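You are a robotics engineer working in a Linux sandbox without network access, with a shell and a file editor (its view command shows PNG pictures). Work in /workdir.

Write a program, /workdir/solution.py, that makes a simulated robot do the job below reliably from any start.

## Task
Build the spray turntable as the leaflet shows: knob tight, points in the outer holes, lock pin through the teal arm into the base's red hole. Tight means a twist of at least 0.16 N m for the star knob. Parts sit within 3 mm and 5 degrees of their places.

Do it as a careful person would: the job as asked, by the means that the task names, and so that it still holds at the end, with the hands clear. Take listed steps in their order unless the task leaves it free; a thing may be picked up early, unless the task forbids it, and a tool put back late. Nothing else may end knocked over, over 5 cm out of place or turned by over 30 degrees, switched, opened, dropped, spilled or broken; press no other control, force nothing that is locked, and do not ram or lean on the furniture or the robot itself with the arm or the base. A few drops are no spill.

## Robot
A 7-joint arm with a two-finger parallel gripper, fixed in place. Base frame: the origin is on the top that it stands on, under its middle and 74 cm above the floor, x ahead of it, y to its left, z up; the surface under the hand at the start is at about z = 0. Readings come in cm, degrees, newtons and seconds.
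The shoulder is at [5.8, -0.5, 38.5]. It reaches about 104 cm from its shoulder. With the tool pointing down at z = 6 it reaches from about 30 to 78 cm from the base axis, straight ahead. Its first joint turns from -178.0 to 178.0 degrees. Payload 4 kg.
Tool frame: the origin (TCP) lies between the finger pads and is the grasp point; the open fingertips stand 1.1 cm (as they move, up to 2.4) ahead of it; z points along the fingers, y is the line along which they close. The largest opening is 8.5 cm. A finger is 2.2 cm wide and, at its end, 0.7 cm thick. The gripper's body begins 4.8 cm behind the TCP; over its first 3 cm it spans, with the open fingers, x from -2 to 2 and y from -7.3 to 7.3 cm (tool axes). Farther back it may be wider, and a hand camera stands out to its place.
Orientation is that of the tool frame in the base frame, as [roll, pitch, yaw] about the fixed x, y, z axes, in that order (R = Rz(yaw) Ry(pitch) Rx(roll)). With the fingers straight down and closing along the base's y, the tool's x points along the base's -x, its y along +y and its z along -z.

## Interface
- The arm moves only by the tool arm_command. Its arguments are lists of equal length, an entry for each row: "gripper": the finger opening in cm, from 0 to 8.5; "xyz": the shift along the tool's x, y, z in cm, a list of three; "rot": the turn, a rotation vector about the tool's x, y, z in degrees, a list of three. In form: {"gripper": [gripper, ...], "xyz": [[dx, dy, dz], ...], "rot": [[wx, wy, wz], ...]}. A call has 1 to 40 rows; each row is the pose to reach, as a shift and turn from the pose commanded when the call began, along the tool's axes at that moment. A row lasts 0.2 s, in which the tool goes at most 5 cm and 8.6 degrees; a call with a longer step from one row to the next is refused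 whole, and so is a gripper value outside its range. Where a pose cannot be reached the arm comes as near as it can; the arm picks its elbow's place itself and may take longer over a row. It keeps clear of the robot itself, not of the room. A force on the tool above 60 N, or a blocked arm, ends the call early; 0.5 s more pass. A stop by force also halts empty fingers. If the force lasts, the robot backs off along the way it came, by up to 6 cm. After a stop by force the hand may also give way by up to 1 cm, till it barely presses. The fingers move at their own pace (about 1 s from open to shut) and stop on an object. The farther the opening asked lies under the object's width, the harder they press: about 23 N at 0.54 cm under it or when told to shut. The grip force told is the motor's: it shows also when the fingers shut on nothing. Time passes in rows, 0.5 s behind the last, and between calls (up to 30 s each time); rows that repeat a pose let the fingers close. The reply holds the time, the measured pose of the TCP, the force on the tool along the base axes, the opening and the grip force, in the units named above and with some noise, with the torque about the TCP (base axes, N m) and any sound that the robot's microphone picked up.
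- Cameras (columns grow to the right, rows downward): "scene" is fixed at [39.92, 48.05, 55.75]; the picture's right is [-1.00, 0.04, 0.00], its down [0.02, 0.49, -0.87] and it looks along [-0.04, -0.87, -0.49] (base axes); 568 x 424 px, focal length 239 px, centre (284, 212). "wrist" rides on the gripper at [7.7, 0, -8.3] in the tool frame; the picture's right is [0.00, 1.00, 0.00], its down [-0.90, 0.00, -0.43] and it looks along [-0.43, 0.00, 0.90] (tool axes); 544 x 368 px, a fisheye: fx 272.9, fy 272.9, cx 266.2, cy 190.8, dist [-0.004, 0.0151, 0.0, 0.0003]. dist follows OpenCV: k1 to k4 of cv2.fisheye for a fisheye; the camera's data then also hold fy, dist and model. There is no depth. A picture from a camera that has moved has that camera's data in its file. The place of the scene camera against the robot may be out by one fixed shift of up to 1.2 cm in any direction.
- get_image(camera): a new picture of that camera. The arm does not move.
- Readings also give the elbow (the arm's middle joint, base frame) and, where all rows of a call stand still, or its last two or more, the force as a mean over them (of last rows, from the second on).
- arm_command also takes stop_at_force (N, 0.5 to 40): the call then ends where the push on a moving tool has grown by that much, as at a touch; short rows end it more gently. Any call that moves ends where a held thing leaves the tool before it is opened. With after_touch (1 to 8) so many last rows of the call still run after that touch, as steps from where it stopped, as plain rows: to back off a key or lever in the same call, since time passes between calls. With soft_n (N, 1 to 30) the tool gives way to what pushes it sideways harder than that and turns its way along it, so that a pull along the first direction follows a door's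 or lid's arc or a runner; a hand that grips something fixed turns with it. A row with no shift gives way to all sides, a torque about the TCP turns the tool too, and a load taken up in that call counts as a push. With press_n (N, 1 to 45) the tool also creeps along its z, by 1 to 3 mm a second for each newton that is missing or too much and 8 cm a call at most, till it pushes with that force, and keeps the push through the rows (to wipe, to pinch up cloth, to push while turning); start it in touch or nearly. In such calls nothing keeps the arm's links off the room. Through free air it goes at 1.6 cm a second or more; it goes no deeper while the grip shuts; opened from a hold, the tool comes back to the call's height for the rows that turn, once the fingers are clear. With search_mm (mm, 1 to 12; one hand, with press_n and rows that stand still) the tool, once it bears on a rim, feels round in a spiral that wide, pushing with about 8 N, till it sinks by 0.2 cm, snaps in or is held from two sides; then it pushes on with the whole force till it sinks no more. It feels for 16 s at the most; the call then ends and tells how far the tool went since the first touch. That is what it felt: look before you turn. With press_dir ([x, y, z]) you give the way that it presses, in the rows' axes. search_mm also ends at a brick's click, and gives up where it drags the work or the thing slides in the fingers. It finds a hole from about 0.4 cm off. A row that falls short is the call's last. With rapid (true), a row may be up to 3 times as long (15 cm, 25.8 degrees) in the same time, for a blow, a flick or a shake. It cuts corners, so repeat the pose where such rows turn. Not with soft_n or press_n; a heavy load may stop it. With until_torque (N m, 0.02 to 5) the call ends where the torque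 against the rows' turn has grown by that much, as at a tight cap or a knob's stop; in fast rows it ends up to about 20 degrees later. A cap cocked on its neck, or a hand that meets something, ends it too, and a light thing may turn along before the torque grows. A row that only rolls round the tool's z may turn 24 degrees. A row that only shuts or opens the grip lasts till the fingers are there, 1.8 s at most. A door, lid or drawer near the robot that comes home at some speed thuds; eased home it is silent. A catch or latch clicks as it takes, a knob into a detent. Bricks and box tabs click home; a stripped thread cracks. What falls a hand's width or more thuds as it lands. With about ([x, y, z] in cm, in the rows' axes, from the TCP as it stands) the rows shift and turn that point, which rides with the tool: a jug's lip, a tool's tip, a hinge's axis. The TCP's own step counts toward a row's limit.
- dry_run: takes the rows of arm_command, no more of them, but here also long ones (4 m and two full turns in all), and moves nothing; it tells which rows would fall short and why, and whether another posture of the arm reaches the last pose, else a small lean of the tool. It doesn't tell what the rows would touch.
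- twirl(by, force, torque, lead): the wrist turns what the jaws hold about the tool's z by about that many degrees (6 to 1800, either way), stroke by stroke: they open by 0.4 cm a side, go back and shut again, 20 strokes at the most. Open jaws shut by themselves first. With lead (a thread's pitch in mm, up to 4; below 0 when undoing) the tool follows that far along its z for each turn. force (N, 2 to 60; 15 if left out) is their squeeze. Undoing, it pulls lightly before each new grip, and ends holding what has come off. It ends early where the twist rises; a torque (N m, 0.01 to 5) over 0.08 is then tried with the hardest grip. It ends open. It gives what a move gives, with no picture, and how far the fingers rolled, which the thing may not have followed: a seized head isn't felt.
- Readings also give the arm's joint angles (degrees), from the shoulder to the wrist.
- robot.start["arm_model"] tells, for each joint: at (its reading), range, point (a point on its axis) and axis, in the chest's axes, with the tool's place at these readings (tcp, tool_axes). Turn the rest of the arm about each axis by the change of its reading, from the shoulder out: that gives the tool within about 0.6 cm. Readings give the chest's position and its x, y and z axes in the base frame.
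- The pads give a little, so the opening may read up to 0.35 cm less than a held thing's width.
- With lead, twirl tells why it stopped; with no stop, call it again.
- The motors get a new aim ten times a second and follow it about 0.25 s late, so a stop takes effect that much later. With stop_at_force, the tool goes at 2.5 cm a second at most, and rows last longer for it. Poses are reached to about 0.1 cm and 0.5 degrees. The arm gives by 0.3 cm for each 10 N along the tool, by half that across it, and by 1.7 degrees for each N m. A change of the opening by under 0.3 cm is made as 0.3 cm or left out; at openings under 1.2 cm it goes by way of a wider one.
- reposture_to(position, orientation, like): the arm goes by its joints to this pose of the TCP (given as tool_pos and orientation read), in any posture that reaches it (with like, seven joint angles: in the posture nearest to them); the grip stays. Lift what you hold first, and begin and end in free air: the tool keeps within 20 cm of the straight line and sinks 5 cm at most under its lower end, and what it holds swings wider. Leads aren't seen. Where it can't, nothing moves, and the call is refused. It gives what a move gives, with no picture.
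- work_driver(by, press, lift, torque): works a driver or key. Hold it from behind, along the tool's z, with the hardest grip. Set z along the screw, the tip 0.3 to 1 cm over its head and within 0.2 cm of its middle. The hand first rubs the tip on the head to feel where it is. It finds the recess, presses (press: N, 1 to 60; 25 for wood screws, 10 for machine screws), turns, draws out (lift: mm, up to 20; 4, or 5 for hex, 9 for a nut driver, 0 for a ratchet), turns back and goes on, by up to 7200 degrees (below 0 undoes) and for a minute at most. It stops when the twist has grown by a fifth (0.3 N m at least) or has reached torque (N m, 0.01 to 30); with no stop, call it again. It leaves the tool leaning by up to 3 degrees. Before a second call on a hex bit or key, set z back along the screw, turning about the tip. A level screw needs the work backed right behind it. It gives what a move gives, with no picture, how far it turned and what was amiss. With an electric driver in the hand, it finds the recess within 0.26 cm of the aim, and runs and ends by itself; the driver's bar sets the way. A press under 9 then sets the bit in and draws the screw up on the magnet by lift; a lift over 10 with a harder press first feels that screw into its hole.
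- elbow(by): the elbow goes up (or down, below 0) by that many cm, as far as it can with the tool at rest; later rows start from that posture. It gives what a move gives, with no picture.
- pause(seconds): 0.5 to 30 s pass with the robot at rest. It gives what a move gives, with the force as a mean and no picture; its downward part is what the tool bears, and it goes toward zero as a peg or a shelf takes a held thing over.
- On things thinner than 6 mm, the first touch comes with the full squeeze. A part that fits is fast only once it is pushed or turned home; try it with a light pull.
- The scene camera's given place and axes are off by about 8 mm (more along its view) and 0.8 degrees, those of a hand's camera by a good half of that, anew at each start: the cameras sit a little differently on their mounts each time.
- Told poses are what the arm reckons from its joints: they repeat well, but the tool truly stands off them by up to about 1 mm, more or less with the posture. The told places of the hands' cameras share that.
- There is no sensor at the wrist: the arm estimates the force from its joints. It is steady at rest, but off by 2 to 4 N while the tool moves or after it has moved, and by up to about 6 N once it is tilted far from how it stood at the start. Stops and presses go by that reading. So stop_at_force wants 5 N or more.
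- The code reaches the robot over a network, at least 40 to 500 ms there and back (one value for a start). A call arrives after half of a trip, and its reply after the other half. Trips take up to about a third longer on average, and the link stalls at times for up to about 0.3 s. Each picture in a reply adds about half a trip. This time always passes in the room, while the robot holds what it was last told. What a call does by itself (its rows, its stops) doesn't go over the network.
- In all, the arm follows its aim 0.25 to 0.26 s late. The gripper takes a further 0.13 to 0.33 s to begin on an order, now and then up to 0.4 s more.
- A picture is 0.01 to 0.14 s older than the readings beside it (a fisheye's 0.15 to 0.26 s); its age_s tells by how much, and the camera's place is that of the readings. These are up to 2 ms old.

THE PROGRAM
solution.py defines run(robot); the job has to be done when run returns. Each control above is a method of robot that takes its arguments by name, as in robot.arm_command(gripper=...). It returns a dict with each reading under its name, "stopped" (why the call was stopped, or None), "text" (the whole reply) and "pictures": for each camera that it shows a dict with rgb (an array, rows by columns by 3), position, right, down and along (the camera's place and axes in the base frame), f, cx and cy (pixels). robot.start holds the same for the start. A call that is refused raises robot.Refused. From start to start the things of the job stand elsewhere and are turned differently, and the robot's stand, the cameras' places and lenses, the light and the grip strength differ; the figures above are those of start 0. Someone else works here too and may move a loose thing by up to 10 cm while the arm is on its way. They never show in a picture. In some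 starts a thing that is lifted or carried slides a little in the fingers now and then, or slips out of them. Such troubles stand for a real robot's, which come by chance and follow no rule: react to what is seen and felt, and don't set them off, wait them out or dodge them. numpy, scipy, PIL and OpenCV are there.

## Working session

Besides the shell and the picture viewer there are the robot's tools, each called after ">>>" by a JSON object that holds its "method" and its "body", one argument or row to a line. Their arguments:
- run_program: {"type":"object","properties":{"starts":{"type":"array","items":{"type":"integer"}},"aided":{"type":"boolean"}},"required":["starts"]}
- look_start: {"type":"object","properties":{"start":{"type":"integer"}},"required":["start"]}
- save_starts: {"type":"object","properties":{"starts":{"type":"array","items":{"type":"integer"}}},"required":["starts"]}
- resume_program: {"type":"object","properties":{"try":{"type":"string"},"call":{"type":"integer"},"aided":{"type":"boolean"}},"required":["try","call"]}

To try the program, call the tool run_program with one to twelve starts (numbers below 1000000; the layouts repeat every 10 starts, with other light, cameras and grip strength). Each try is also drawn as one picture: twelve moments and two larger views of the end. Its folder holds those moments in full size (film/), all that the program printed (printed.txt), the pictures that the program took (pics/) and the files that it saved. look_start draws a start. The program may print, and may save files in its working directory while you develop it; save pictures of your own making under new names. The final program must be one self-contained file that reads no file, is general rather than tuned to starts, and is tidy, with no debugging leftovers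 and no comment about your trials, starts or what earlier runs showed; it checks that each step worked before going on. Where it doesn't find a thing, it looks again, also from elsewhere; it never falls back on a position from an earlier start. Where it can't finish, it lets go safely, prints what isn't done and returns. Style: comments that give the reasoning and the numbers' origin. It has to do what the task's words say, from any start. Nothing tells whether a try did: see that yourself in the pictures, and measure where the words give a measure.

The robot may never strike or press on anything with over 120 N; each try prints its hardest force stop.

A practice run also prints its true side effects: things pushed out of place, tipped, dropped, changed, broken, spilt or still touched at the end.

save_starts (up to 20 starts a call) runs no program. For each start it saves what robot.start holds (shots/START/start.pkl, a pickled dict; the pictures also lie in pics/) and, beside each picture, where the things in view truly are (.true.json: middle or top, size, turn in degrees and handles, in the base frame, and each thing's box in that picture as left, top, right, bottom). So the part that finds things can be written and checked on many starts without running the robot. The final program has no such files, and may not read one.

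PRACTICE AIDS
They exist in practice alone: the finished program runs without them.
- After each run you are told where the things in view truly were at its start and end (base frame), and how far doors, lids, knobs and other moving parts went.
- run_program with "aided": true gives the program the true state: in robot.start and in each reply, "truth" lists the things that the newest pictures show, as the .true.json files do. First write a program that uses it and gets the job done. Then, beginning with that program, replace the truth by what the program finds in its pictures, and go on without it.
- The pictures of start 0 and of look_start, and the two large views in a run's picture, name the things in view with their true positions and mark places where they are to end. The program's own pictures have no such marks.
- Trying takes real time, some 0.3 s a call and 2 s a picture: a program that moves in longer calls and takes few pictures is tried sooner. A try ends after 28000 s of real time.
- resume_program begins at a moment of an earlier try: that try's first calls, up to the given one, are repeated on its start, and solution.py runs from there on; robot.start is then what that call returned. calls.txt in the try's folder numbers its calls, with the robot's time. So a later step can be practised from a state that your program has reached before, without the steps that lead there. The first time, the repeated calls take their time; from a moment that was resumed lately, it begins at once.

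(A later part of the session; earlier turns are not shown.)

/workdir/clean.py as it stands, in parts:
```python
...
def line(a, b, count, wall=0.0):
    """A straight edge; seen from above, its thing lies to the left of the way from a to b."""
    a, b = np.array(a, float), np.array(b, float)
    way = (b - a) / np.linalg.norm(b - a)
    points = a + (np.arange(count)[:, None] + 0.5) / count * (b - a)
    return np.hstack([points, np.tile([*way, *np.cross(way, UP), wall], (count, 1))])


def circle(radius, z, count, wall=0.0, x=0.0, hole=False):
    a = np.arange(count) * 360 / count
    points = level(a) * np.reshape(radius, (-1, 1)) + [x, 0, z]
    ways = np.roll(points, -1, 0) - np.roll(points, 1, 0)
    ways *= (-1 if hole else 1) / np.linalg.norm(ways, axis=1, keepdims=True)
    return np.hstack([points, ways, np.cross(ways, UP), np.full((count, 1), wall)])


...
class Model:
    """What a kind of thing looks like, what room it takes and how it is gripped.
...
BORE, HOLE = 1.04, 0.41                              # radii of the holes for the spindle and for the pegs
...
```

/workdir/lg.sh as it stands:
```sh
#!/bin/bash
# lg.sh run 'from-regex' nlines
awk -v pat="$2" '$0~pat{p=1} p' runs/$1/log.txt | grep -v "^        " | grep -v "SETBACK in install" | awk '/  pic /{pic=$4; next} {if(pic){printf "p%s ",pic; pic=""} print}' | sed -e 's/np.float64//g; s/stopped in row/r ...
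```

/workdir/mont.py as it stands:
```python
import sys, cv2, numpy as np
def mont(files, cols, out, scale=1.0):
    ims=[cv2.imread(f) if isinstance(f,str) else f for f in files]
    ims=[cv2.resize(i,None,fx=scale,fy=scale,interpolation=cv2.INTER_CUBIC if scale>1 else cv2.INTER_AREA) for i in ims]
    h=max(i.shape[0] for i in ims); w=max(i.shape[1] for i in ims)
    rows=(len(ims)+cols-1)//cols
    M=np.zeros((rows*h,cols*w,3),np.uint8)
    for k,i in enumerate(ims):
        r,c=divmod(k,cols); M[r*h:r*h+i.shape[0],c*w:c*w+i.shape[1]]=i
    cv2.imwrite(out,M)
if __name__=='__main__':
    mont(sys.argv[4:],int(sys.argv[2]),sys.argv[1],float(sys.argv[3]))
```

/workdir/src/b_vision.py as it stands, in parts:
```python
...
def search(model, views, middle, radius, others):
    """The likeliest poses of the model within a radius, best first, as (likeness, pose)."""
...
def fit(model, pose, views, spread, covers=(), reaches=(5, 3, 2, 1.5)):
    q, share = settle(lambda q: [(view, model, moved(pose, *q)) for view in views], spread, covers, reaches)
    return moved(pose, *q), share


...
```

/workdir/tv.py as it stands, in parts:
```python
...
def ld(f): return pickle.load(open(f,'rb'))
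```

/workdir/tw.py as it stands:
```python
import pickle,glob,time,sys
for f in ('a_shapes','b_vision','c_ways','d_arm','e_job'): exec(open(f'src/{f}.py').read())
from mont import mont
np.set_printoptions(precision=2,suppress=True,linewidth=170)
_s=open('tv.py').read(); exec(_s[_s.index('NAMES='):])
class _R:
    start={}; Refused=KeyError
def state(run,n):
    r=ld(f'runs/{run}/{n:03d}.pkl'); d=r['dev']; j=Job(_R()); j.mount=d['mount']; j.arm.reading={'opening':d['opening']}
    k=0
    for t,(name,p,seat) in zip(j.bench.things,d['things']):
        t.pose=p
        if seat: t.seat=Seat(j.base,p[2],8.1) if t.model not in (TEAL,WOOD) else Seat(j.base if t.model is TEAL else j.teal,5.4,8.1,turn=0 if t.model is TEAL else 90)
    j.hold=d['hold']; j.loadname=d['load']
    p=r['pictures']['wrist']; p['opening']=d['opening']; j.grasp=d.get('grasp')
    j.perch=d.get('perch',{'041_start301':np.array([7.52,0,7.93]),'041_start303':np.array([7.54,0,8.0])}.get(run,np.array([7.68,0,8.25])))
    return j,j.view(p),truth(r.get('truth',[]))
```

```bash
cd /workdir; cp -r src src_043; ./lg.sh 043_start317 '=== teal' 130 190 | grep -v -e " dry " -e " elbow {"
```

```text
 189 c103 persist =================== teal arm elbow 10 
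 189 c105 plan wooden arm hand [ 21.72 15.37 2.73 132.39 -25. ] hold [ 4.08 0. -0.11 0. 25. ] n6 
p26 197 c108 spot wooden arm 0.20 [ 19.1 18.17 0.9 132.36 0. ] 
p27 201 c111 SETBACK in spot the wooden arm lies 8 cm from where it was
 201 c111 SETBACK in pick the wooden arm lies 8 cm from where it was
p30 229 c128 take_stock mount [ 0.25 -0.47 -0.09 0.08 0.01 -0.15] perch [7.69 0. 8.26]
 229 c133 plan wooden arm hand [ 14.7 29.02 2.46 310.52 0. ] hold [ 4. 0. -1.56 0. -0. ] n6 
p31 246 c136 spot wooden arm 0.19 [ 17.16 26.1 0.9 310.57 0. ] 
p32 249 c138 spot wooden arm 0.01 [ 17.16 26.11 0.9 310.58 0. ] 
 255 c140 arm_c {'stop_at_force': 10} [14.48, 29.13, 2.44] F [-0.6, 0.1, -1.6] o 5.32 [ 71 52 -2 133 -18 -5 -105] 
 257 c141 pick [ 4.05 0. -1.53 -0. 0.4 ] o4.0 
 260 c143 arm_c {} [19.73, 28.01, 14.91] F [0.8, 0.9, 1.7] o 0.0 [ 70 29 8 131 -13 21 -94] ['row 10: the held thing left the tool; the commanded pose is now the measured one']
p35 286 c159 take_stock mount [ 0.25 -0.47 -0.09 0.08 0.01 -0.15] perch [7.69 0. 8.26]
 286 c161 plan wooden arm hand [ 20.92 26.14 3.98 130.32 0.02] hold [ 3.99 0. -1.88 0. -4.6 ] n6 
p36 306 c165 spot wooden arm 0.19 [ 18.49 29.07 2.1 130.43 -4.58] 
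p37 309 c167 spot wooden arm 0.10 [ 18.55 28.99 2.1 130.39 -4.58] 
 314 c169 arm_c {'stop_at_force': 10} [21.13, 25.95, 3.96] F [-1.1, -1.2, 3.4] o 5.29 [ 62 49 3 134 36 -3 35] 
 316 c170 pick [ 3.98 0. -1.87 -0. -4.18] o4.0 
p38 325 c175 measure_hold s0.72 [ 4.04 0.01 -1.98 0.05 -6.52] [47.06 -2.66 10.31 -5.64 -2.06] 
 325 c175 track [47.06 -2.65 5.4 84.12 0. ] 
p39 328 c177 measure_hold s0.74 [ 4.05 0. -1.98 0.04 -6.51] [47.08 -2.66 9.67 -6.47 0.08] 
 328 c177 track [47.07 -2.67 5.4 84.11 0. ] 
 332 c179 arm_c {'stop_at_force': 7} [42.88, -2.21, 9.2] F [0.2, 0.6, -0.5] o 4.0 [ -3 40 1 129 -8 4 6] ["row 10: TOUCH
 338 c180 arm_c {'press_n': 3} [42.59, -2.17, 8.55] F [0.0, -1.3, -0.1] o 4.0 [ -4 41 0 130 -8 2 6] ['the tool went since the first touch: [-0.26, 0.01, -0.59]', 'row 5: it sank and bears ag
 339 c181 arm_c {'stop_at_force': 7} [42.59, -2.12, 8.57] F [0.0, -2.6, -2.0] o 4.0 [ -3 41 1 130 -9 1 6] ["row 3: TOUCH
 345 c182 arm_c {'press_n': 3} [42.57, -2.26, 7.68] F [0.3, -2.8, 2.7] o 4.0 [ -3 42 1 130 -8 0 6] ['the tool went since the first touch: [-0.02, -0.11, -0.93]', 'row 5: it sank and bears ag
 346 c183 arm_c {'stop_at_force': 7} [42.52, -2.24, 7.67] F [-0.7, -2.2, 2.7] o 4.0 [ -3 42 0 130 -8 0 6] ["row 3: TOUCH
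 364 c184 arm_c {'press_n': 3} [42.49, -2.29, 7.69] F [6.5, 0.2, -0.8] o 4.0 [ -4 42 0 131 -7 -1 6] ['the tool went since the first touch: [-0.07, -0.06, -0.02]']
 365 c185 arm_c {'stop_at_force': 7} [42.49, -2.3, 7.68] F [1.7, -1.0, -0.1] o 4.0 [ -4 42 0 131 -7 -2 6] ["row 3: TOUCH
 365 c185 insert False [ -0.35 -0.06 0.77 -358.36 1.89] hand [ 42.84 -2.24 6.91 354.06 6.51] 
p40 367 c187 measure_hold s0.76 [ 4.02 0.01 -1.98 0.04 -6.43] [46.73 -2.54 9.71 -4.27 1.84] 
p41 370 c190 measure_hold s0.74 [ 3.98 0.01 -1.98 0.04 -6.32] [47. -2.74 10.44 -6.08 -0. ] 
 370 c190 track [47.09 -2.6 5.4 84.88 0. ] 
p42 372 c192 measure_hold s0.71 [ 3.94 0.01 -1.98 0.03 -6.2 ] [47.1 -2.51 9.68 -5.13 0.36] 
 372 c192 track [47.1 -2.61 5.4 84.87 0. ] 
 377 c194 arm_c {'stop_at_force': 7} [42.97, -2.19, 9.22] F [-1.9, 0.2, 2.8] o 4.0 [ -2 40 2 128 -8 6 6] ["row 9: TOUCH
 384 c195 arm_c {'press_n': 3} [42.56, -2.07, 8.65] F [-0.5, -0.9, -0.4] o 4.0 [ -1 41 2 129 -9 3 4] ['the tool went since the first touch: [-0.42, 0.13, -0.57]', 'row 5: it sank and bears a
 385 c196 arm_c {'stop_at_force': 7} [42.63, -2.11, 8.6] F [-0.2, 1.0, 1.4] o 4.0 [ -2 41 2 129 -9 3 4] ["row 3: TOUCH
 396 c197 arm_c {'press_n': 3} [42.52, -2.04, 7.61] F [-1.9, 0.5, 1.0] o 4.0 [ -2 43 1 132 -9 -4 4] ['the tool went since the first touch: [-0.09, 0.02, -0.98]', 'row 5: it sank and bears ag
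 398 c198 arm_c {'stop_at_force': 7} [42.47, -2.06, 7.57] F [-2.5, 0.9, 1.9] o 4.0 [ -3 43 0 133 -8 -6 4] ["row 3: TOUCH
 408 c199 arm_c {'press_n': 3} [42.47, -1.99, 7.58] F [0.6, 0.4, -3.4] o 4.0 [ -3 43 0 133 -8 -6 3] ['the tool went since the first touch: [0.0, 0.07, 0.01]', 'row 5: it sank and bears again
 409 c200 arm_c {'stop_at_force': 7} [42.47, -1.99, 7.57] F [-0.2, 0.7, 0.2] o 4.0 [ -3 43 0 133 -8 -6 3] ["row 3: TOUCH
 409 c200 insert False [ -0.52 0.26 0.63 -362.82 4.2 ] hand [ 42.99 -2.25 6.94 354.83 6.2 ] 
p43 411 c202 measure_hold s0.74 [ 3.99 0.01 -1.98 0.05 -6.23] [46.7 -2.57 9.93 -7.94 4.06] 
p44 414 c205 measure_hold s0.74 [ 3.96 0. -1.97 0.04 -6.13] [46.99 -2.62 10.36 -4.99 0.18] 
 414 c205 track [47.09 -2.6 5.4 82.22 0. ] 
p45 417 c207 measure_hold s0.71 [ 4.02 0.01 -1.98 0.05 -6.36] [47.15 -2.58 9.62 -7.49 -0.53] 
 417 c207 track [47.09 -2.61 5.4 82.23 0. ] 
 422 c209 arm_c {'stop_at_force': 7} [42.75, -1.95, 9.12] F [-2.1, -1.3, -1.2] o 4.0 [ -1 40 2 129 -9 5 3] ["row 10: TOUCH
 434 c210 arm_c {'press_n': 3} [42.62, -1.84, 8.61] F [-0.7, 2.2, -1.0] o 4.0 [ -1 41 2 130 -10 2 1] ['the tool went since the first touch: [-0.1, 0.13, -0.49]', 'row 5: it sank and bears ag
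 435 c211 arm_c {'stop_at_force': 7} [42.63, -1.83, 8.57] F [0.1, -0.1, -0.1] o 4.0 [ 0 41 2 130 -10 2 1] ["row 3: TOUCH
 441 c212 arm_c {'press_n': 3} [42.62, -1.82, 7.67] F [0.3, -1.3, 1.7] o 4.0 [ -1 42 2 130 -10 0 2] ['the tool went since the first touch: [-0.02, 0.01, -0.88]', 'row 5: it sank and bears ag
 443 c213 arm_c {'stop_at_force': 7} [42.57, -1.81, 7.66] F [-1.1, 0.0, 1.8] o 4.0 [ -1 42 2 130 -10 0 2] ["row 3: TOUCH
 460 c214 arm_c {'press_n': 3} [42.54, -1.82, 7.63] F [5.1, 3.0, 0.7] o 4.0 [ -1 42 1 131 -10 -2 1] ['the tool went since the first touch: [-0.05, 0.0, -0.04]']
 461 c215 arm_c {'stop_at_force': 7} [42.53, -1.82, 7.62] F [4.0, 1.5, -0.5] o 4.0 [ -1 42 1 131 -10 -2 1] ["row 3: TOUCH
 461 c215 insert False [ -0.27 0.2 0.7 -362.86 2.44] hand [ 42.8 -2.02 6.92 352.18 6.36] 
p46 463 c217 measure_hold s0.67 [ 4.01 0. -1.97 0.08 -6.23] [ 46.48 -2.68 9.82 -11.11 1.96] 
p47 466 c220 measure_hold s0.74 [ 4.02 0.01 -1.97 0.05 -6.29] [47.06 -2.63 10.34 -7.87 -0.18] 
 466 c220 track [47.08 -2.69 5.4 79. -0. ] 
p48 468 c222 measure_hold s0.69 [ 3.98 0.01 -1.97 0.05 -6.23] [ 47.01 -2.63 9.69 -10.6 0.03] 
 468 c222 track [47.06 -2.67 5.4 79. -0. ] 
 473 c224 arm_c {'stop_at_force': 7} [43.12, -1.92, 9.18] F [-0.4, 1.0, 0.8] o 4.0 [ 0 40 3 128 -10 5 1] ["row 10: TOUCH
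 482 c225 arm_c {'press_n': 3} [42.6, -1.83, 7.79] F [-2.3, 0.3, 1.6] o 4.0 [ -1 42 2 129 -10 3 2] ['the tool went since the first touch: [-0.51, 0.11, -1.39]', 'row 5: it sank and bears aga
 483 c226 arm_c {'stop_at_force': 7} [42.65, -1.87, 7.71] F [-1.2, 0.4, 0.6] o 4.0 [ -1 42 2 129 -10 2 2] ["row 3: TOUCH
 500 c227 arm_c {'press_n': 3} [42.65, -1.9, 7.7] F [-1.8, 5.4, 1.3] o 4.0 [ -2 42 1 129 -9 2 2] ['the tool went since the first touch: [-0.01, -0.07, -0.05]']
 502 c228 arm_c {'stop_at_force': 7} [42.64, -1.9, 7.68] F [-0.6, 0.4, 0.4] o 4.0 [ -1 42 2 129 -9 2 2] ["row 3: TOUCH
 519 c229 arm_c {'press_n': 3} [42.67, -1.82, 7.7] F [-7.2, 1.0, 2.8] o 4.0 [ -1 42 2 129 -10 2 1] ['the tool went since the first touch: [0.02, 0.1, 0.0]']
 520 c230 arm_c {'stop_at_force': 7} [42.63, -1.82, 7.68] F [-0.9, 1.1, 0.6] o 4.0 [ -1 42 2 129 -10 1 1] ["row 3: TOUCH
 520 c230 insert False [ -0.46 0.08 0.75 -360.24 0.87] hand [ 43.09 -1.9 6.93 348.95 6.23] 
p49 522 c232 measure_hold s0.76 [ 4.01 0.01 -1.96 0.06 -5.96] [ 46.83 -2.61 9.76 -11.27 1.11] 
p50 525 c235 measure_hold s0.71 [ 3.95 0. -1.94 0.05 -5.69] [ 47.01 -2.69 10.43 -11.29 0.17] 
 525 c235 track [47.08 -2.68 5.4 79.52 -0. ] 
p51 528 c237 measure_hold s0.74 [ 4.03 0.01 -1.95 0.06 -6.02] [ 47.18 -2.66 9.63 -10.28 -0.61] 
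 528 c237 track [47.09 -2.67 5.4 79.51 -0. ] 
 532 c239 arm_c {'stop_at_force': 7} [42.98, -1.8, 9.16] F [-0.7, 0.2, 0.0] o 4.0 [ 0 40 3 128 -10 6 1] ["row 10: TOUCH
 537 c240 arm_c {'press_n': 3} [42.64, -1.77, 8.57] F [-1.2, -0.5, 1.7] o 4.0 [ 1 41 3 129 -10 3 0] ['the tool went since the first touch: [-0.35, 0.01, -0.61]', 'row 5: it sank and bears ag
 539 c241 arm_c {'stop_at_force': 7} [42.62, -1.8, 7.67] F [-1.8, -1.3, 2.1] o 4.0 [ -1 42 2 129 -10 1 0] ["row 5: TOUCH
 556 c242 arm_c {'press_n': 3} [42.6, -1.65, 7.67] F [2.5, 0.9, 0.3] o 4.0 [ 0 42 2 130 -11 0 0] ['the tool went since the first touch: [-0.03, 0.15, -0.03]']
 557 c243 arm_c {'stop_at_force': 7} [42.58, -1.66, 7.64] F [2.5, 0.2, 0.3] o 4.0 [ 0 42 2 131 -11 -2 0] ["row 3: TOUCH
 575 c244 arm_c {'press_n': 3} [42.74, -1.48, 7.66] F [-2.1, -1.0, 2.6] o 4.0 [ 2 42 3 130 -13 0 -3] ['the tool went since the first touch: [0.14, 0.18, 0.02]']
 576 c245 arm_c {'stop_at_force': 7} [42.63, -1.46, 7.62] F [-1.8, -1.2, 1.7] o 4.0 [ 1 43 2 131 -13 -2 -3] ["row 3: TOUCH
 576 c245 insert False [ -0.34 0.33 0.7 -365.33 2.58] hand [ 42.97 -1.79 6.92 349.46 6.02] 
p52 578 c247 measure_hold s0.76 [ 4.01 0.01 -1.95 0.07 -5.93] [ 46.81 -2.63 9.8 -15.87 1.95] 
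p53 581 c250 measure_hold s0.71 [ 4.02 0.01 -1.94 0.06 -5.88] [ 47.03 -2.71 10.44 -10.74 0.33] 
 581 c250 track [47.05 -2.7 5.4 74.35 -0. ] 
p54 584 c252 measure_hold s0.71 [ 4.07 0. -1.96 0.06 -6.21] [ 47.11 -2.69 9.62 -15.31 -0.36] 
 584 c252 track [47.07 -2.68 5.4 74.33 -0. ] 
 588 c254 arm_c {'stop_at_force': 7} [42.95, -1.6, 9.19] F [-0.6, 0.4, -2.2] o 4.0 [ 2 40 4 128 -12 6 -2] ["row 10: TOUCH
 594 c255 arm_c {'press_n': 3} [42.68, -1.53, 8.57] F [0.0, -0.3, 2.1] o 4.0 [ 0 41 3 129 -12 3 -1] ['the tool went since the first touch: [-0.31, 0.09, -0.59]', 'row 5: it sank and bears ag
 596 c256 arm_c {'stop_at_force': 7} [42.64, -1.53, 8.55] F [-1.8, -0.3, 0.8] o 4.0 [ 1 41 3 130 -12 2 -1] ["row 3: TOUCH
 602 c257 arm_c {'press_n': 3} [42.65, -1.64, 7.63] F [-0.3, 1.4, 1.3] o 4.0 [ 0 42 2 130 -11 0 0] ['the tool went since the first touch: [-0.05, -0.13, -0.89]', 'row 5: it sank and bears ag
 603 c258 arm_c {'stop_at_force': 7} [42.61, -1.63, 7.62] F [-2.0, 0.4, 2.1] o 4.0 [ 0 42 2 130 -11 0 -1] ["row 3: TOUCH
 620 c259 arm_c {'press_n': 3} [42.57, -1.64, 7.62] F [3.8, 4.9, -0.7] o 4.0 [ -1 43 1 131 -11 -2 -1] ['the tool went since the first touch: [-0.03, -0.01, -0.03]']
 622 c260 arm_c {'stop_at_force': 7} [42.56, -1.64, 7.6] F [-0.4, 0.2, -0.2] o 4.0 [ 0 43 2 131 -11 -3 -1] ["row 3: TOUCH
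 622 c260 insert False [ -0.37 0. 0.69 -357.83 2.89] hand [ 42.93 -1.64 6.91 344.27 6.21] 
p55 623 c262 measure_hold s0.73 [ 3.96 0.01 -1.93 0.02 -5.64] [ 46.67 -2.6 9.85 -13.65 3.36] 
p56 635 c270 measure_hold s0.65 [ 3.85 0.01 -1.96 -0.07 -5.44] [ 51.39 7.43 33.78 -28.14 4.66] 
p57 641 c274 measure_hold s0.61 [ 3.9 0. -1.94 0.06 -6.29] [51.33 11.52 33.79 31.53 3.87] 
p58 648 c278 measure_hold s0.69 [ 3.96 0.01 -1.96 0.02 -5.94] [ 47.85 5.18 33.78 -88.78 4.14] 
 648 c278 take_stock mount [ 0.25 -0.47 -0.09 0.08 0.01 -0.15] perch [7.69 0. 8.26]
p59 662 c282 measure_hold s0.69 [ 3.97 0.01 -1.94 0.07 -5.76] [ 47.17 -2.51 10.38 -13.96 0.15] 
 662 c282 track [47.09 -2.65 5.4 76.07 -0. ] 
p60 664 c284 measure_hold s0.77 [ 3.95 0.01 -1.95 0.06 -5.8 ] [ 47.03 -2.73 9.66 -13.98 0.11] 
 664 c284 track [47.07 -2.68 5.4 76.09 -0. ] 
 669 c286 arm_c {'stop_at_force': 7} [43.09, -1.67, 9.22] F [-1.6, -1.7, -0.4] o 4.0 [ -3 40 -1 127 13 7 -25] ["row 10: TOUCH
 674 c287 arm_c {'press_n': 3} [42.76, -1.56, 8.63] F [-2.3, 1.3, 2.3] o 4.0 [ -2 41 0 128 13 4 -25] ['the tool went since the first touch: [-0.31, 0.11, -0.57]', 'row 5: it sank and bears a
 676 c288 arm_c {'stop_at_force': 7} [42.76, -1.54, 8.64] F [-1.7, 1.6, 1.1] o 4.0 [ -1 41 0 128 12 4 -25] ["row 3: TOUCH
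 682 c289 arm_c {'press_n': 3} [42.62, -1.69, 7.71] F [1.1, -1.3, -0.1] o 4.0 [ 0 42 1 129 13 2 -24] ['the tool went since the first touch: [-0.13, -0.14, -0.89]', 'row 5: it sank and bears 
 683 c290 arm_c {'stop_at_force': 7} [42.61, -1.7, 7.69] F [0.6, -1.6, 1.8] o 4.0 [ -1 42 1 129 13 2 -24] ["row 3: TOUCH
 693 c291 arm_c {'press_n': 3} [42.75, -1.6, 7.7] F [0.0, 0.3, 0.5] o 4.0 [ 0 42 2 128 12 3 -24] ['the tool went since the first touch: [0.13, 0.11, 0.03]', 'row 5: it sank and bears again, 
 695 c292 arm_c {'stop_at_force': 7} [42.7, -1.6, 7.71] F [-0.6, 0.2, 2.0] o 4.0 [ 0 42 2 129 12 2 -24] ["row 3: TOUCH
 695 c292 insert False [ -0.36 0.09 0.77 -359.32 1. ] hand [ 43.06 -1.69 6.94 346.02 5.8 ] 
p61 696 c294 measure_hold s0.67 [ 3.99 0.01 -1.95 0.06 -5.83] [ 46.83 -2.49 9.7 -13.23 0.93] 
p62 700 c297 measure_hold s0.71 [ 4.02 0. -1.95 0.06 -5.93] [ 47.06 -2.62 10.38 -13.71 -0.16] 
 700 c297 track [47.06 -2.59 5.4 76.94 -0. ] 
p63 702 c299 measure_hold s0.74 [ 4.03 0.01 -1.95 0.07 -5.98] [ 47.13 -2.62 9.7 -13.22 -0.01] 
 702 c299 track [47.08 -2.63 5.4 76.91 -0. ] 
 707 c301 arm_c {'stop_at_force': 7} [42.98, -1.65, 9.16] F [0.7, 2.5, 1.1] o 4.0 [ -2 40 0 128 12 6 -23] ["row 10: TOUCH
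 713 c302 arm_c {'press_n': 3} [42.79, -1.54, 8.65] F [-2.8, 0.2, 2.2] o 4.0 [ -2 41 0 128 11 6 -23] ['the tool went since the first touch: [-0.19, 0.18, -0.53]', 'row 5: it sank and bears a
 714 c303 arm_c {'stop_at_force': 7} [42.76, -1.5, 8.62] F [-2.0, -0.3, 1.3] o 4.0 [ -1 41 0 128 11 5 -24] ["row 3: TOUCH
 718 c304 arm_c {'press_n': 3} [42.7, -1.55, 7.81] F [0.0, 1.1, -0.7] o 4.0 [ -1 42 1 128 11 4 -24] ['the tool went since the first touch: [-0.08, -0.01, -0.82]', 'row 5: it sank and bears a
 719 c305 arm_c {'stop_at_force': 7} [42.7, -1.53, 7.72] F [-0.2, 1.3, -0.2] o 4.0 [ -1 42 1 128 11 3 -24] ["row 3: TOUCH
 731 c306 arm_c {'press_n': 3} [42.83, -1.4, 7.69] F [-0.9, 0.8, -0.2] o 4.0 [ 1 42 2 128 8 3 -25] ['the tool went since the first touch: [0.12, 0.12, -0.01]', 'row 5: it sank and bears agai
 733 c307 arm_c {'stop_at_force': 7} [42.79, -1.39, 7.69] F [-1.8, 1.5, 1.5] o 4.0 [ 1 42 2 128 8 3 -25] ["row 3: TOUCH
 733 c307 insert False [ -0.19 0.29 0.77 -364.14 0.62] hand [ 42.98 -1.68 6.92 346.84 5.98] 
p64 734 c309 measure_hold s0.70 [ 4.05 0.01 -1.94 0.06 -5.9 ] [ 46.9 -2.65 9.74 -17.34 0.7 ] 
```

View /workdir/runs/043_start317/film.png

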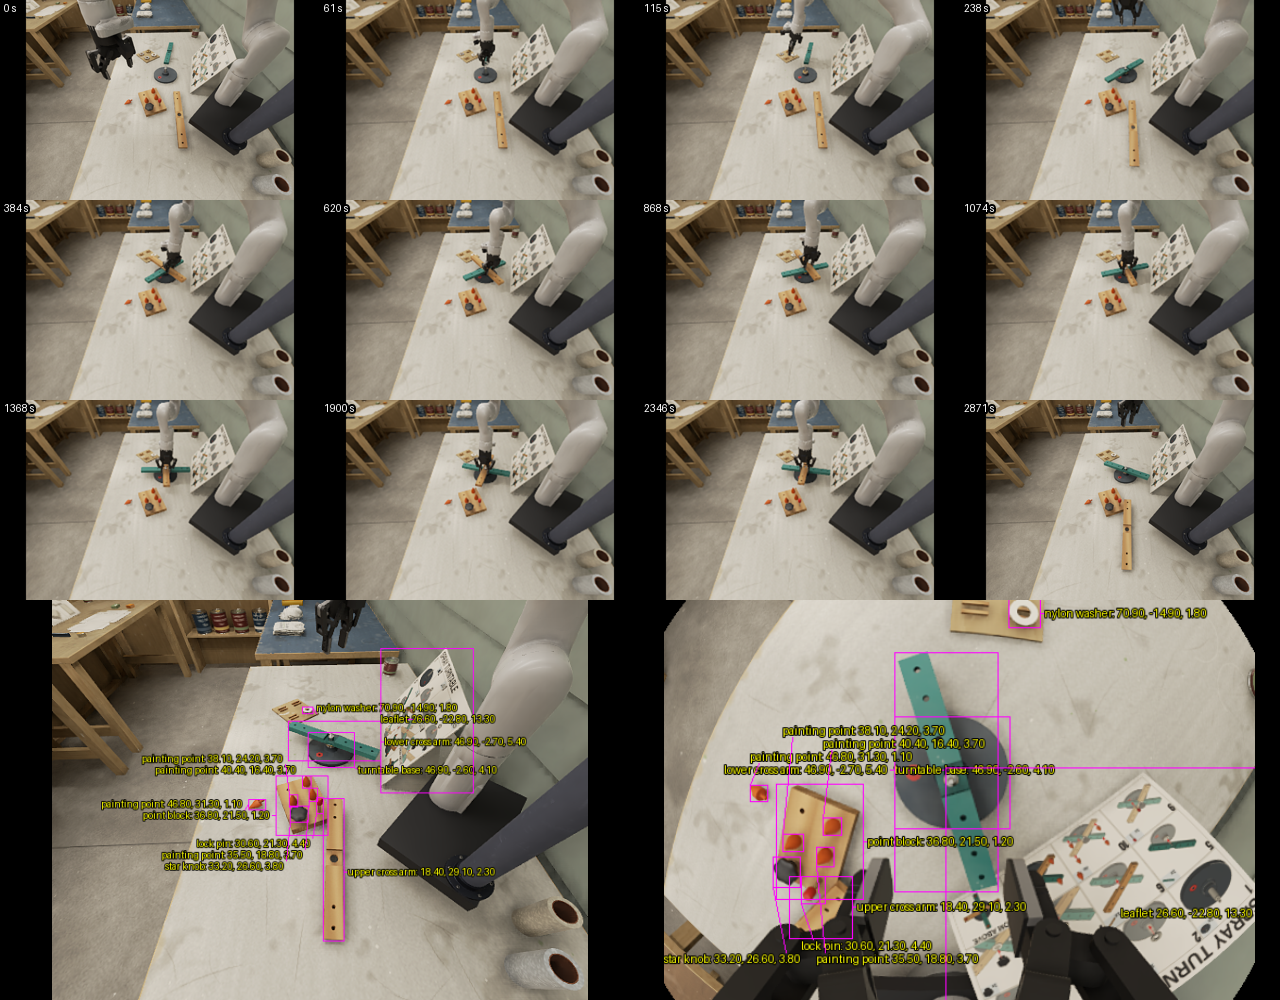

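```bash
cd /workdir && cat > t112.py <<'E'
exec(open('tw.py').read())
ims=[]
for a in sys.argv[1:]:
    run,n=a.split(':'); p=ld(f'runs/{run}/{int(n):03d}.pkl')['pictures']['wrist']; ims.append(p['rgb'][...,::-1].copy())
mont(ims,3,'v/a.png',1)
E
OMP_NUM_THREADS=1 timeout 100 python t112.py 043_start317:31 043_start317:32 043_start317:36 043_start317:37 043_start317:39 043_start317:19; grep -n -e "pic " -e "^ *[0-9]* c[0-9]* \(pick\|plan\|spot\|persist\|put_back\)" runs/043_start317/log.txt | grep -v "pic " | tail -22 | cut -c1-150; sed -n 150,175p runs/043_start317/calls.txt | cut -c1-120
```

```text
145: 249 c138 spot wooden arm 0.01 [ 17.16  26.11   0.9  310.58   0.  ] 
147: 257 c141 pick [ 4.05  0.   -1.53 -0.    0.4 ] o4.0 
165: 286 c161 plan wooden arm hand [ 20.92  26.14   3.98 130.32   0.02] hold [ 3.99  0.   -1.88  0.   -4.6 ] n6 
167: 306 c165 spot wooden arm 0.19 [ 18.49  29.07   2.1  130.43  -4.58] 
169: 309 c167 spot wooden arm 0.10 [ 18.55  28.99   2.1  130.39  -4.58] 
171: 316 c170 pick [ 3.98  0.   -1.87 -0.   -4.18] o4.0 
393: 980 c383 put_back  
419:1005 c408 plan wooden arm hand [ 16.    31.95   3.57 310.2    0.04] hold [ 3.99  0.   -1.24  0.    4.6 ] n6 
421:1028 c412 spot wooden arm 0.13 [ 18.61  28.99   2.23 310.09   3.8 ] 
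423:1031 c414 spot wooden arm 0.15 [ 18.52  29.11   2.22 310.09   4.26] 
425:1038 c417 pick [ 3.99  0.   -1.28 -0.    4.56] o4.05 
653:1737 c634 put_back  
679:1762 c659 plan wooden arm hand [ 16.01  32.12   3.56 -49.94   0.01] hold [ 3.99  0.   -1.25  0.    4.4 ] n6 
681:1782 c662 spot wooden arm 0.10 [ 18.64  29.03   2.24 310.15   3.86] 
683:1785 c664 spot wooden arm 0.25 [ 18.5   29.23   2.25 310.16   4.5 ] 
685:1793 c667 pick [ 3.99 -0.   -1.24  0.    4.2 ] o4.0 
921:2441 c891 put_back  
938:2467 c908 plan wooden arm hand [ 21.18  25.9    4.14 129.99   0.02] hold [ 3.99  0.   -1.87  0.   -4.5 ] n6 
940:2485 c912 spot wooden arm 0.19 [ 18.56  29.14   2.27 130.01  -4.48] 
942:2488 c914 spot wooden arm 0.06 [ 18.59  29.09   2.27 129.99  -4.48] 
944:2496 c917 pick [ 4.05  0.   -1.86  0.   -3.98] o4.0 
1069:2860 c1039 put_back  
150 272.5 s arm_command
151 272.9 s get_image
152 273.5 s dry_run
153 276.0 s arm_command
154 278.5 s arm_command
155 278.8 s get_image
156 279.5 s dry_run
157 283.0 s arm_command
158 286.2 s arm_command
159 286.6 s get_image
160 296.8 s dry_run
161 297.1 s dry_run
162 300.2 s arm_command
163 303.0 s arm_command
164 305.9 s arm_command
165 306.3 s get_image
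166 308.8 s arm_command
167 309.2 s get_image
168 311.3 s arm_command
169 314.2 s arm_command
170 316.5 s arm_command
171 316.9 s dry_run
172 319.8 s arm_command
173 322.7 s arm_command
174 325.4 s arm_command
175 325.7 s get_image
```

View /workdir/v/a.png

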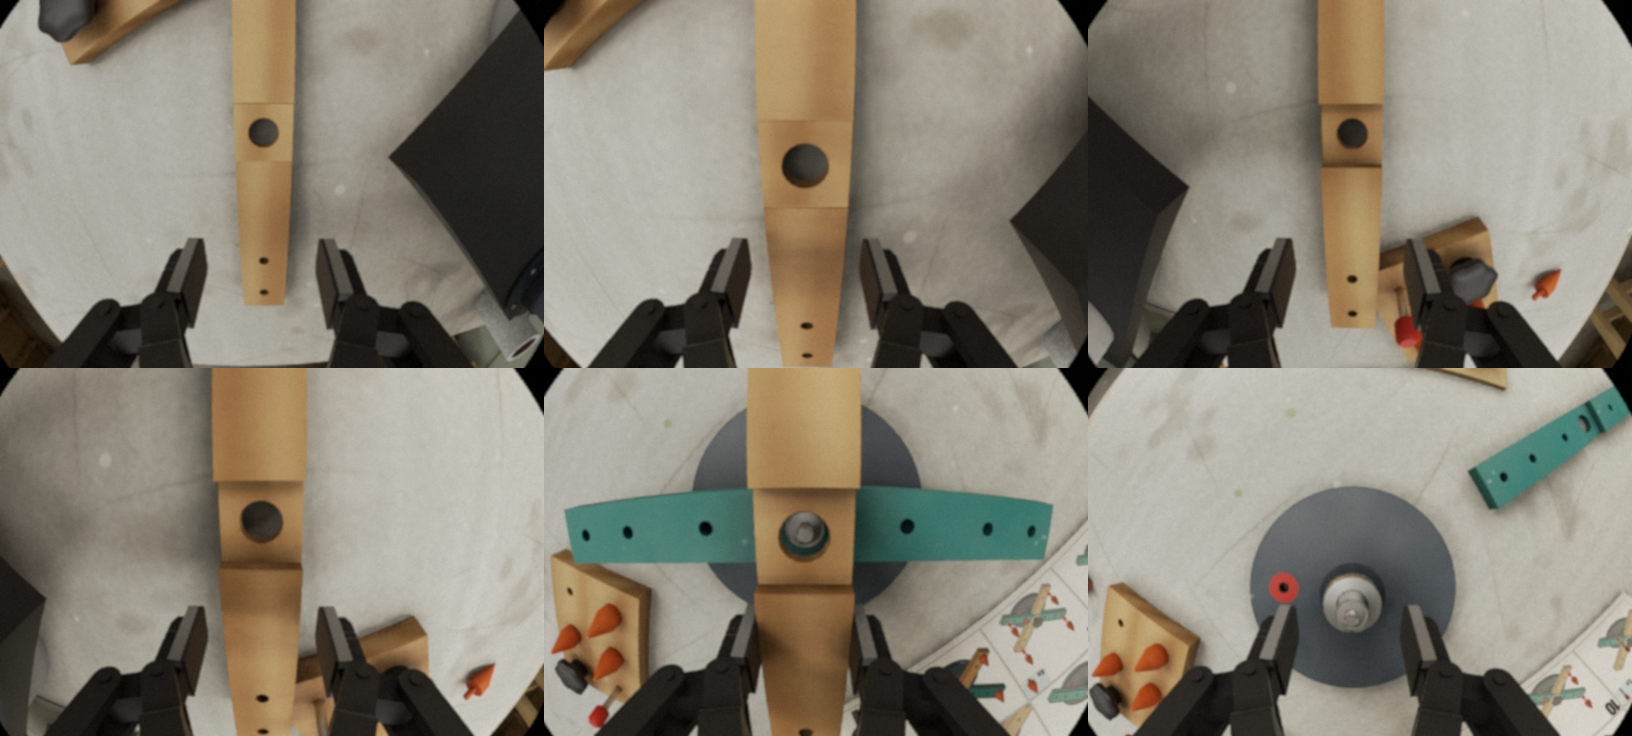

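```bash
cd /workdir && cat > t113.py <<'E'
exec(open('tw.py').read()); import os,re
def middle(z): return Model("m",[],[circle(BORE,z,24),line((-1.6,-2,z),(1.6,-2,z),10),line((1.6,2,z),(-1.6,2,z),10)])
M0,M1=middle(0.0),middle(0.9)
for d in ['runs/043_start317']+sorted(glob.glob('runs/04[13]_start*'))+sorted(glob.glob('runs/03[368]_start*')):
    run=os.path.basename(d); n=0; out=[]
    for l in open(d+'/log.txt'):
        m=re.search(r'pic (\d+)',l)
        if m: n=int(m.group(1))
        m=re.search(r'spot (teal|wooden) arm [\d.]+ \[([^\]]*)\]',l)
        if m:
            pose=np.array(m.group(2).split(),float); j,v,tr=state(run,n)
            s=[fit(M,pose,[v],(0.05,0.05,0,0,0),reaches=(1.5,1.5))[1] for M in (M0,M1)]
            out.append('%s%d:%.2f/%.2f'%(m.group(1)[0],n,*s))
    print(run,' '.join(out))
E
OMP_NUM_THREADS=1 timeout 300 python t113.py
```

```text
043_start317 t20:0.91/0.50 t21:1.00/0.00 w26:0.39/1.00 w31:0.39/1.00 w32:0.25/0.98 w36:0.95/0.30 w37:0.50/0.00 w82:0.66/0.55 w83:1.00/0.00 w129:0.84/0.55 w130:1.00/0.00 w176:0.93/0.50 w177:0.95/0.00
041_start301 t20:0.95/0.64 t21:0.98/0.00 w26:0.93/1.00 w27:0.34/1.00 w30:0.48/1.00 w31:0.00/1.00
041_start303 t21:1.00/0.50 t22:0.91/0.32 w27:0.50/1.00 w28:0.27/1.00
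041_start309 t20:1.00/0.50 t21:0.98/0.23 w26:0.39/1.00 w27:0.48/1.00 w31:0.64/1.00 w32:0.34/1.00
043_start310 t22:0.95/0.50 t23:0.93/0.00 w28:0.43/1.00 w29:0.27/1.00
043_start311 t19:1.00/0.52 t20:0.98/0.00 w25:0.86/1.00 w26:0.43/1.00 w29:0.43/1.00 w30:0.45/1.00 w42:0.52/0.86 w43:0.30/0.84
043_start312 t22:1.00/0.50 t23:1.00/0.00 w28:0.52/0.95 w29:0.30/1.00 w33:0.64/1.00 w34:0.34/1.00
043_start313 t20:0.98/0.61 t21:0.93/0.23 w26:0.32/1.00 w27:0.00/0.98 w31:0.36/1.00 w32:0.00/0.98
043_start314 t19:0.89/0.34 t20:0.41/0.20 w25:0.57/1.00 w26:0.36/1.00
043_start315 t19:1.00/0.50 t20:1.00/0.00 w25:0.61/1.00 w26:0.27/1.00
043_start316 t19:0.93/0.57 t20:0.80/0.00 w25:0.80/1.00 w26:0.25/1.00
043_start317 t20:0.91/0.50 t21:1.00/0.00 w26:0.39/1.00 w31:0.39/1.00 w32:0.25/0.98 w36:0.95/0.30 w37:0.50/0.00 w82:0.66/0.55 w83:1.00/0.00 w129:0.84/0.55 w130:1.00/0.00 w176:0.93/0.50 w177:0.95/0.00
043_start318 t20:1.00/0.45 t21:1.00/0.23 w26:0.77/1.00 w27:0.48/1.00
043_start319 t19:0.95/0.70 t24:0.98/0.41 t25:0.95/0.00 w30:0.41/1.00 w31:0.00/1.00
033_start202 t22:0.91/0.41 t23:0.95/0.00 w28:0.64/1.00 w29:0.30/1.00
033_start212 t22:1.00/0.43 t23:1.00/0.00 w28:0.59/1.00 w29:0.27/1.00
033_start213 t20:0.98/0.57 t21:0.98/0.00 w26:0.52/1.00 w27:0.00/0.95
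033_start214 t19:0.86/0.39 t20:0.39/0.23 w25:0.41/1.00 w26:0.32/1.00
033_start215 t19:1.00/0.48 t20:1.00/0.00 w25:0.50/1.00 w26:0.27/1.00
033_start216 t19:0.98/0.50 t20:0.93/0.27 w25:0.43/1.00 w26:0.23/0.95
033_start218 t19:0.95/0.52 t20:0.93/0.00 w25:0.73/1.00 w26:0.30/1.00
033_start219 t19:0.98/0.41 t20:0.93/0.16 w25:0.43/1.00 w26:0.27/1.00
033_start220 t19:0.95/0.59 t20:1.00/0.00 t24:0.98/0.50 t25:0.95/0.00 w30:0.30/1.00 w31:0.20/1.00
033_start221 t19:0.89/0.52 t20:0.95/0.00 w25:0.39/1.00 w26:0.23/1.00 w29:0.39/1.00 w30:0.41/1.00
033_start222 t23:0.93/0.55 t24:0.98/0.00 w29:0.77/1.00 w30:0.30/1.00
033_start227 t19:1.00/0.39 t20:1.00/0.00 w25:0.43/1.00 w26:0.00/0.84
036_start230 t28:0.93/0.39 t29:0.95/0.00 w34:0.25/1.00 w35:0.23/1.00
036_start231 t35:0.93/0.48 t36:1.00/0.00 w42:0.82/0.98 w43:0.41/0.88 w46:0.43/1.00 w51:0.00/0.00 w52:0.00/0.00 w55:0.64/1.00 w56:0.32/1.00
036_start234 t35:0.84/0.34 t36:0.36/0.16 w41:0.41/1.00 w42:0.27/1.00
036_start237 t35:0.95/0.52 t36:0.91/0.00 w41:0.50/1.00 w42:0.25/1.00
038_start300 t19:0.98/0.52 t20:1.00/0.16 w25:0.43/1.00 w26:0.25/1.00
038_start301 t19:0.95/0.68 t20:0.91/0.00 t35:0.73/0.41 t36:0.73/0.32 t61:0.75/0.41 t62:0.84/0.41 w71:0.68/1.00 w72:0.39/1.00 w75:0.68/1.00 w76:0.27/1.00
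038_start302 t22:1.00/0.36 t23:0.91/0.00 w28:0.68/0.95 w29:0.27/1.00 w33:0.55/0.98 w34:0.25/1.00
038_start303 t19:0.93/0.64 t20:1.00/0.32 w29:0.45/0.98 w30:0.20/1.00
038_start304 t19:0.93/0.34 t20:0.41/0.18 w25:0.61/1.00 w26:0.30/1.00
038_start305 t19:0.98/0.59 t20:1.00/0.00 t24:0.98/0.70 t25:0.93/0.00 w30:0.48/1.00 w31:0.25/1.00
038_start306 t19:0.98/0.55 t20:1.00/0.00 w25:0.43/1.00 w26:0.30/1.00
038_start307 t21:0.93/0.50 t22:0.95/0.00 w27:0.45/1.00 w28:0.00/0.95
038_start308 t19:0.98/0.50 t20:0.89/0.30 w25:0.75/1.00 w26:0.25/0.95
038_start309 t24:1.00/0.50 t25:1.00/0.23 w30:0.45/1.00 w31:0.41/1.00
```

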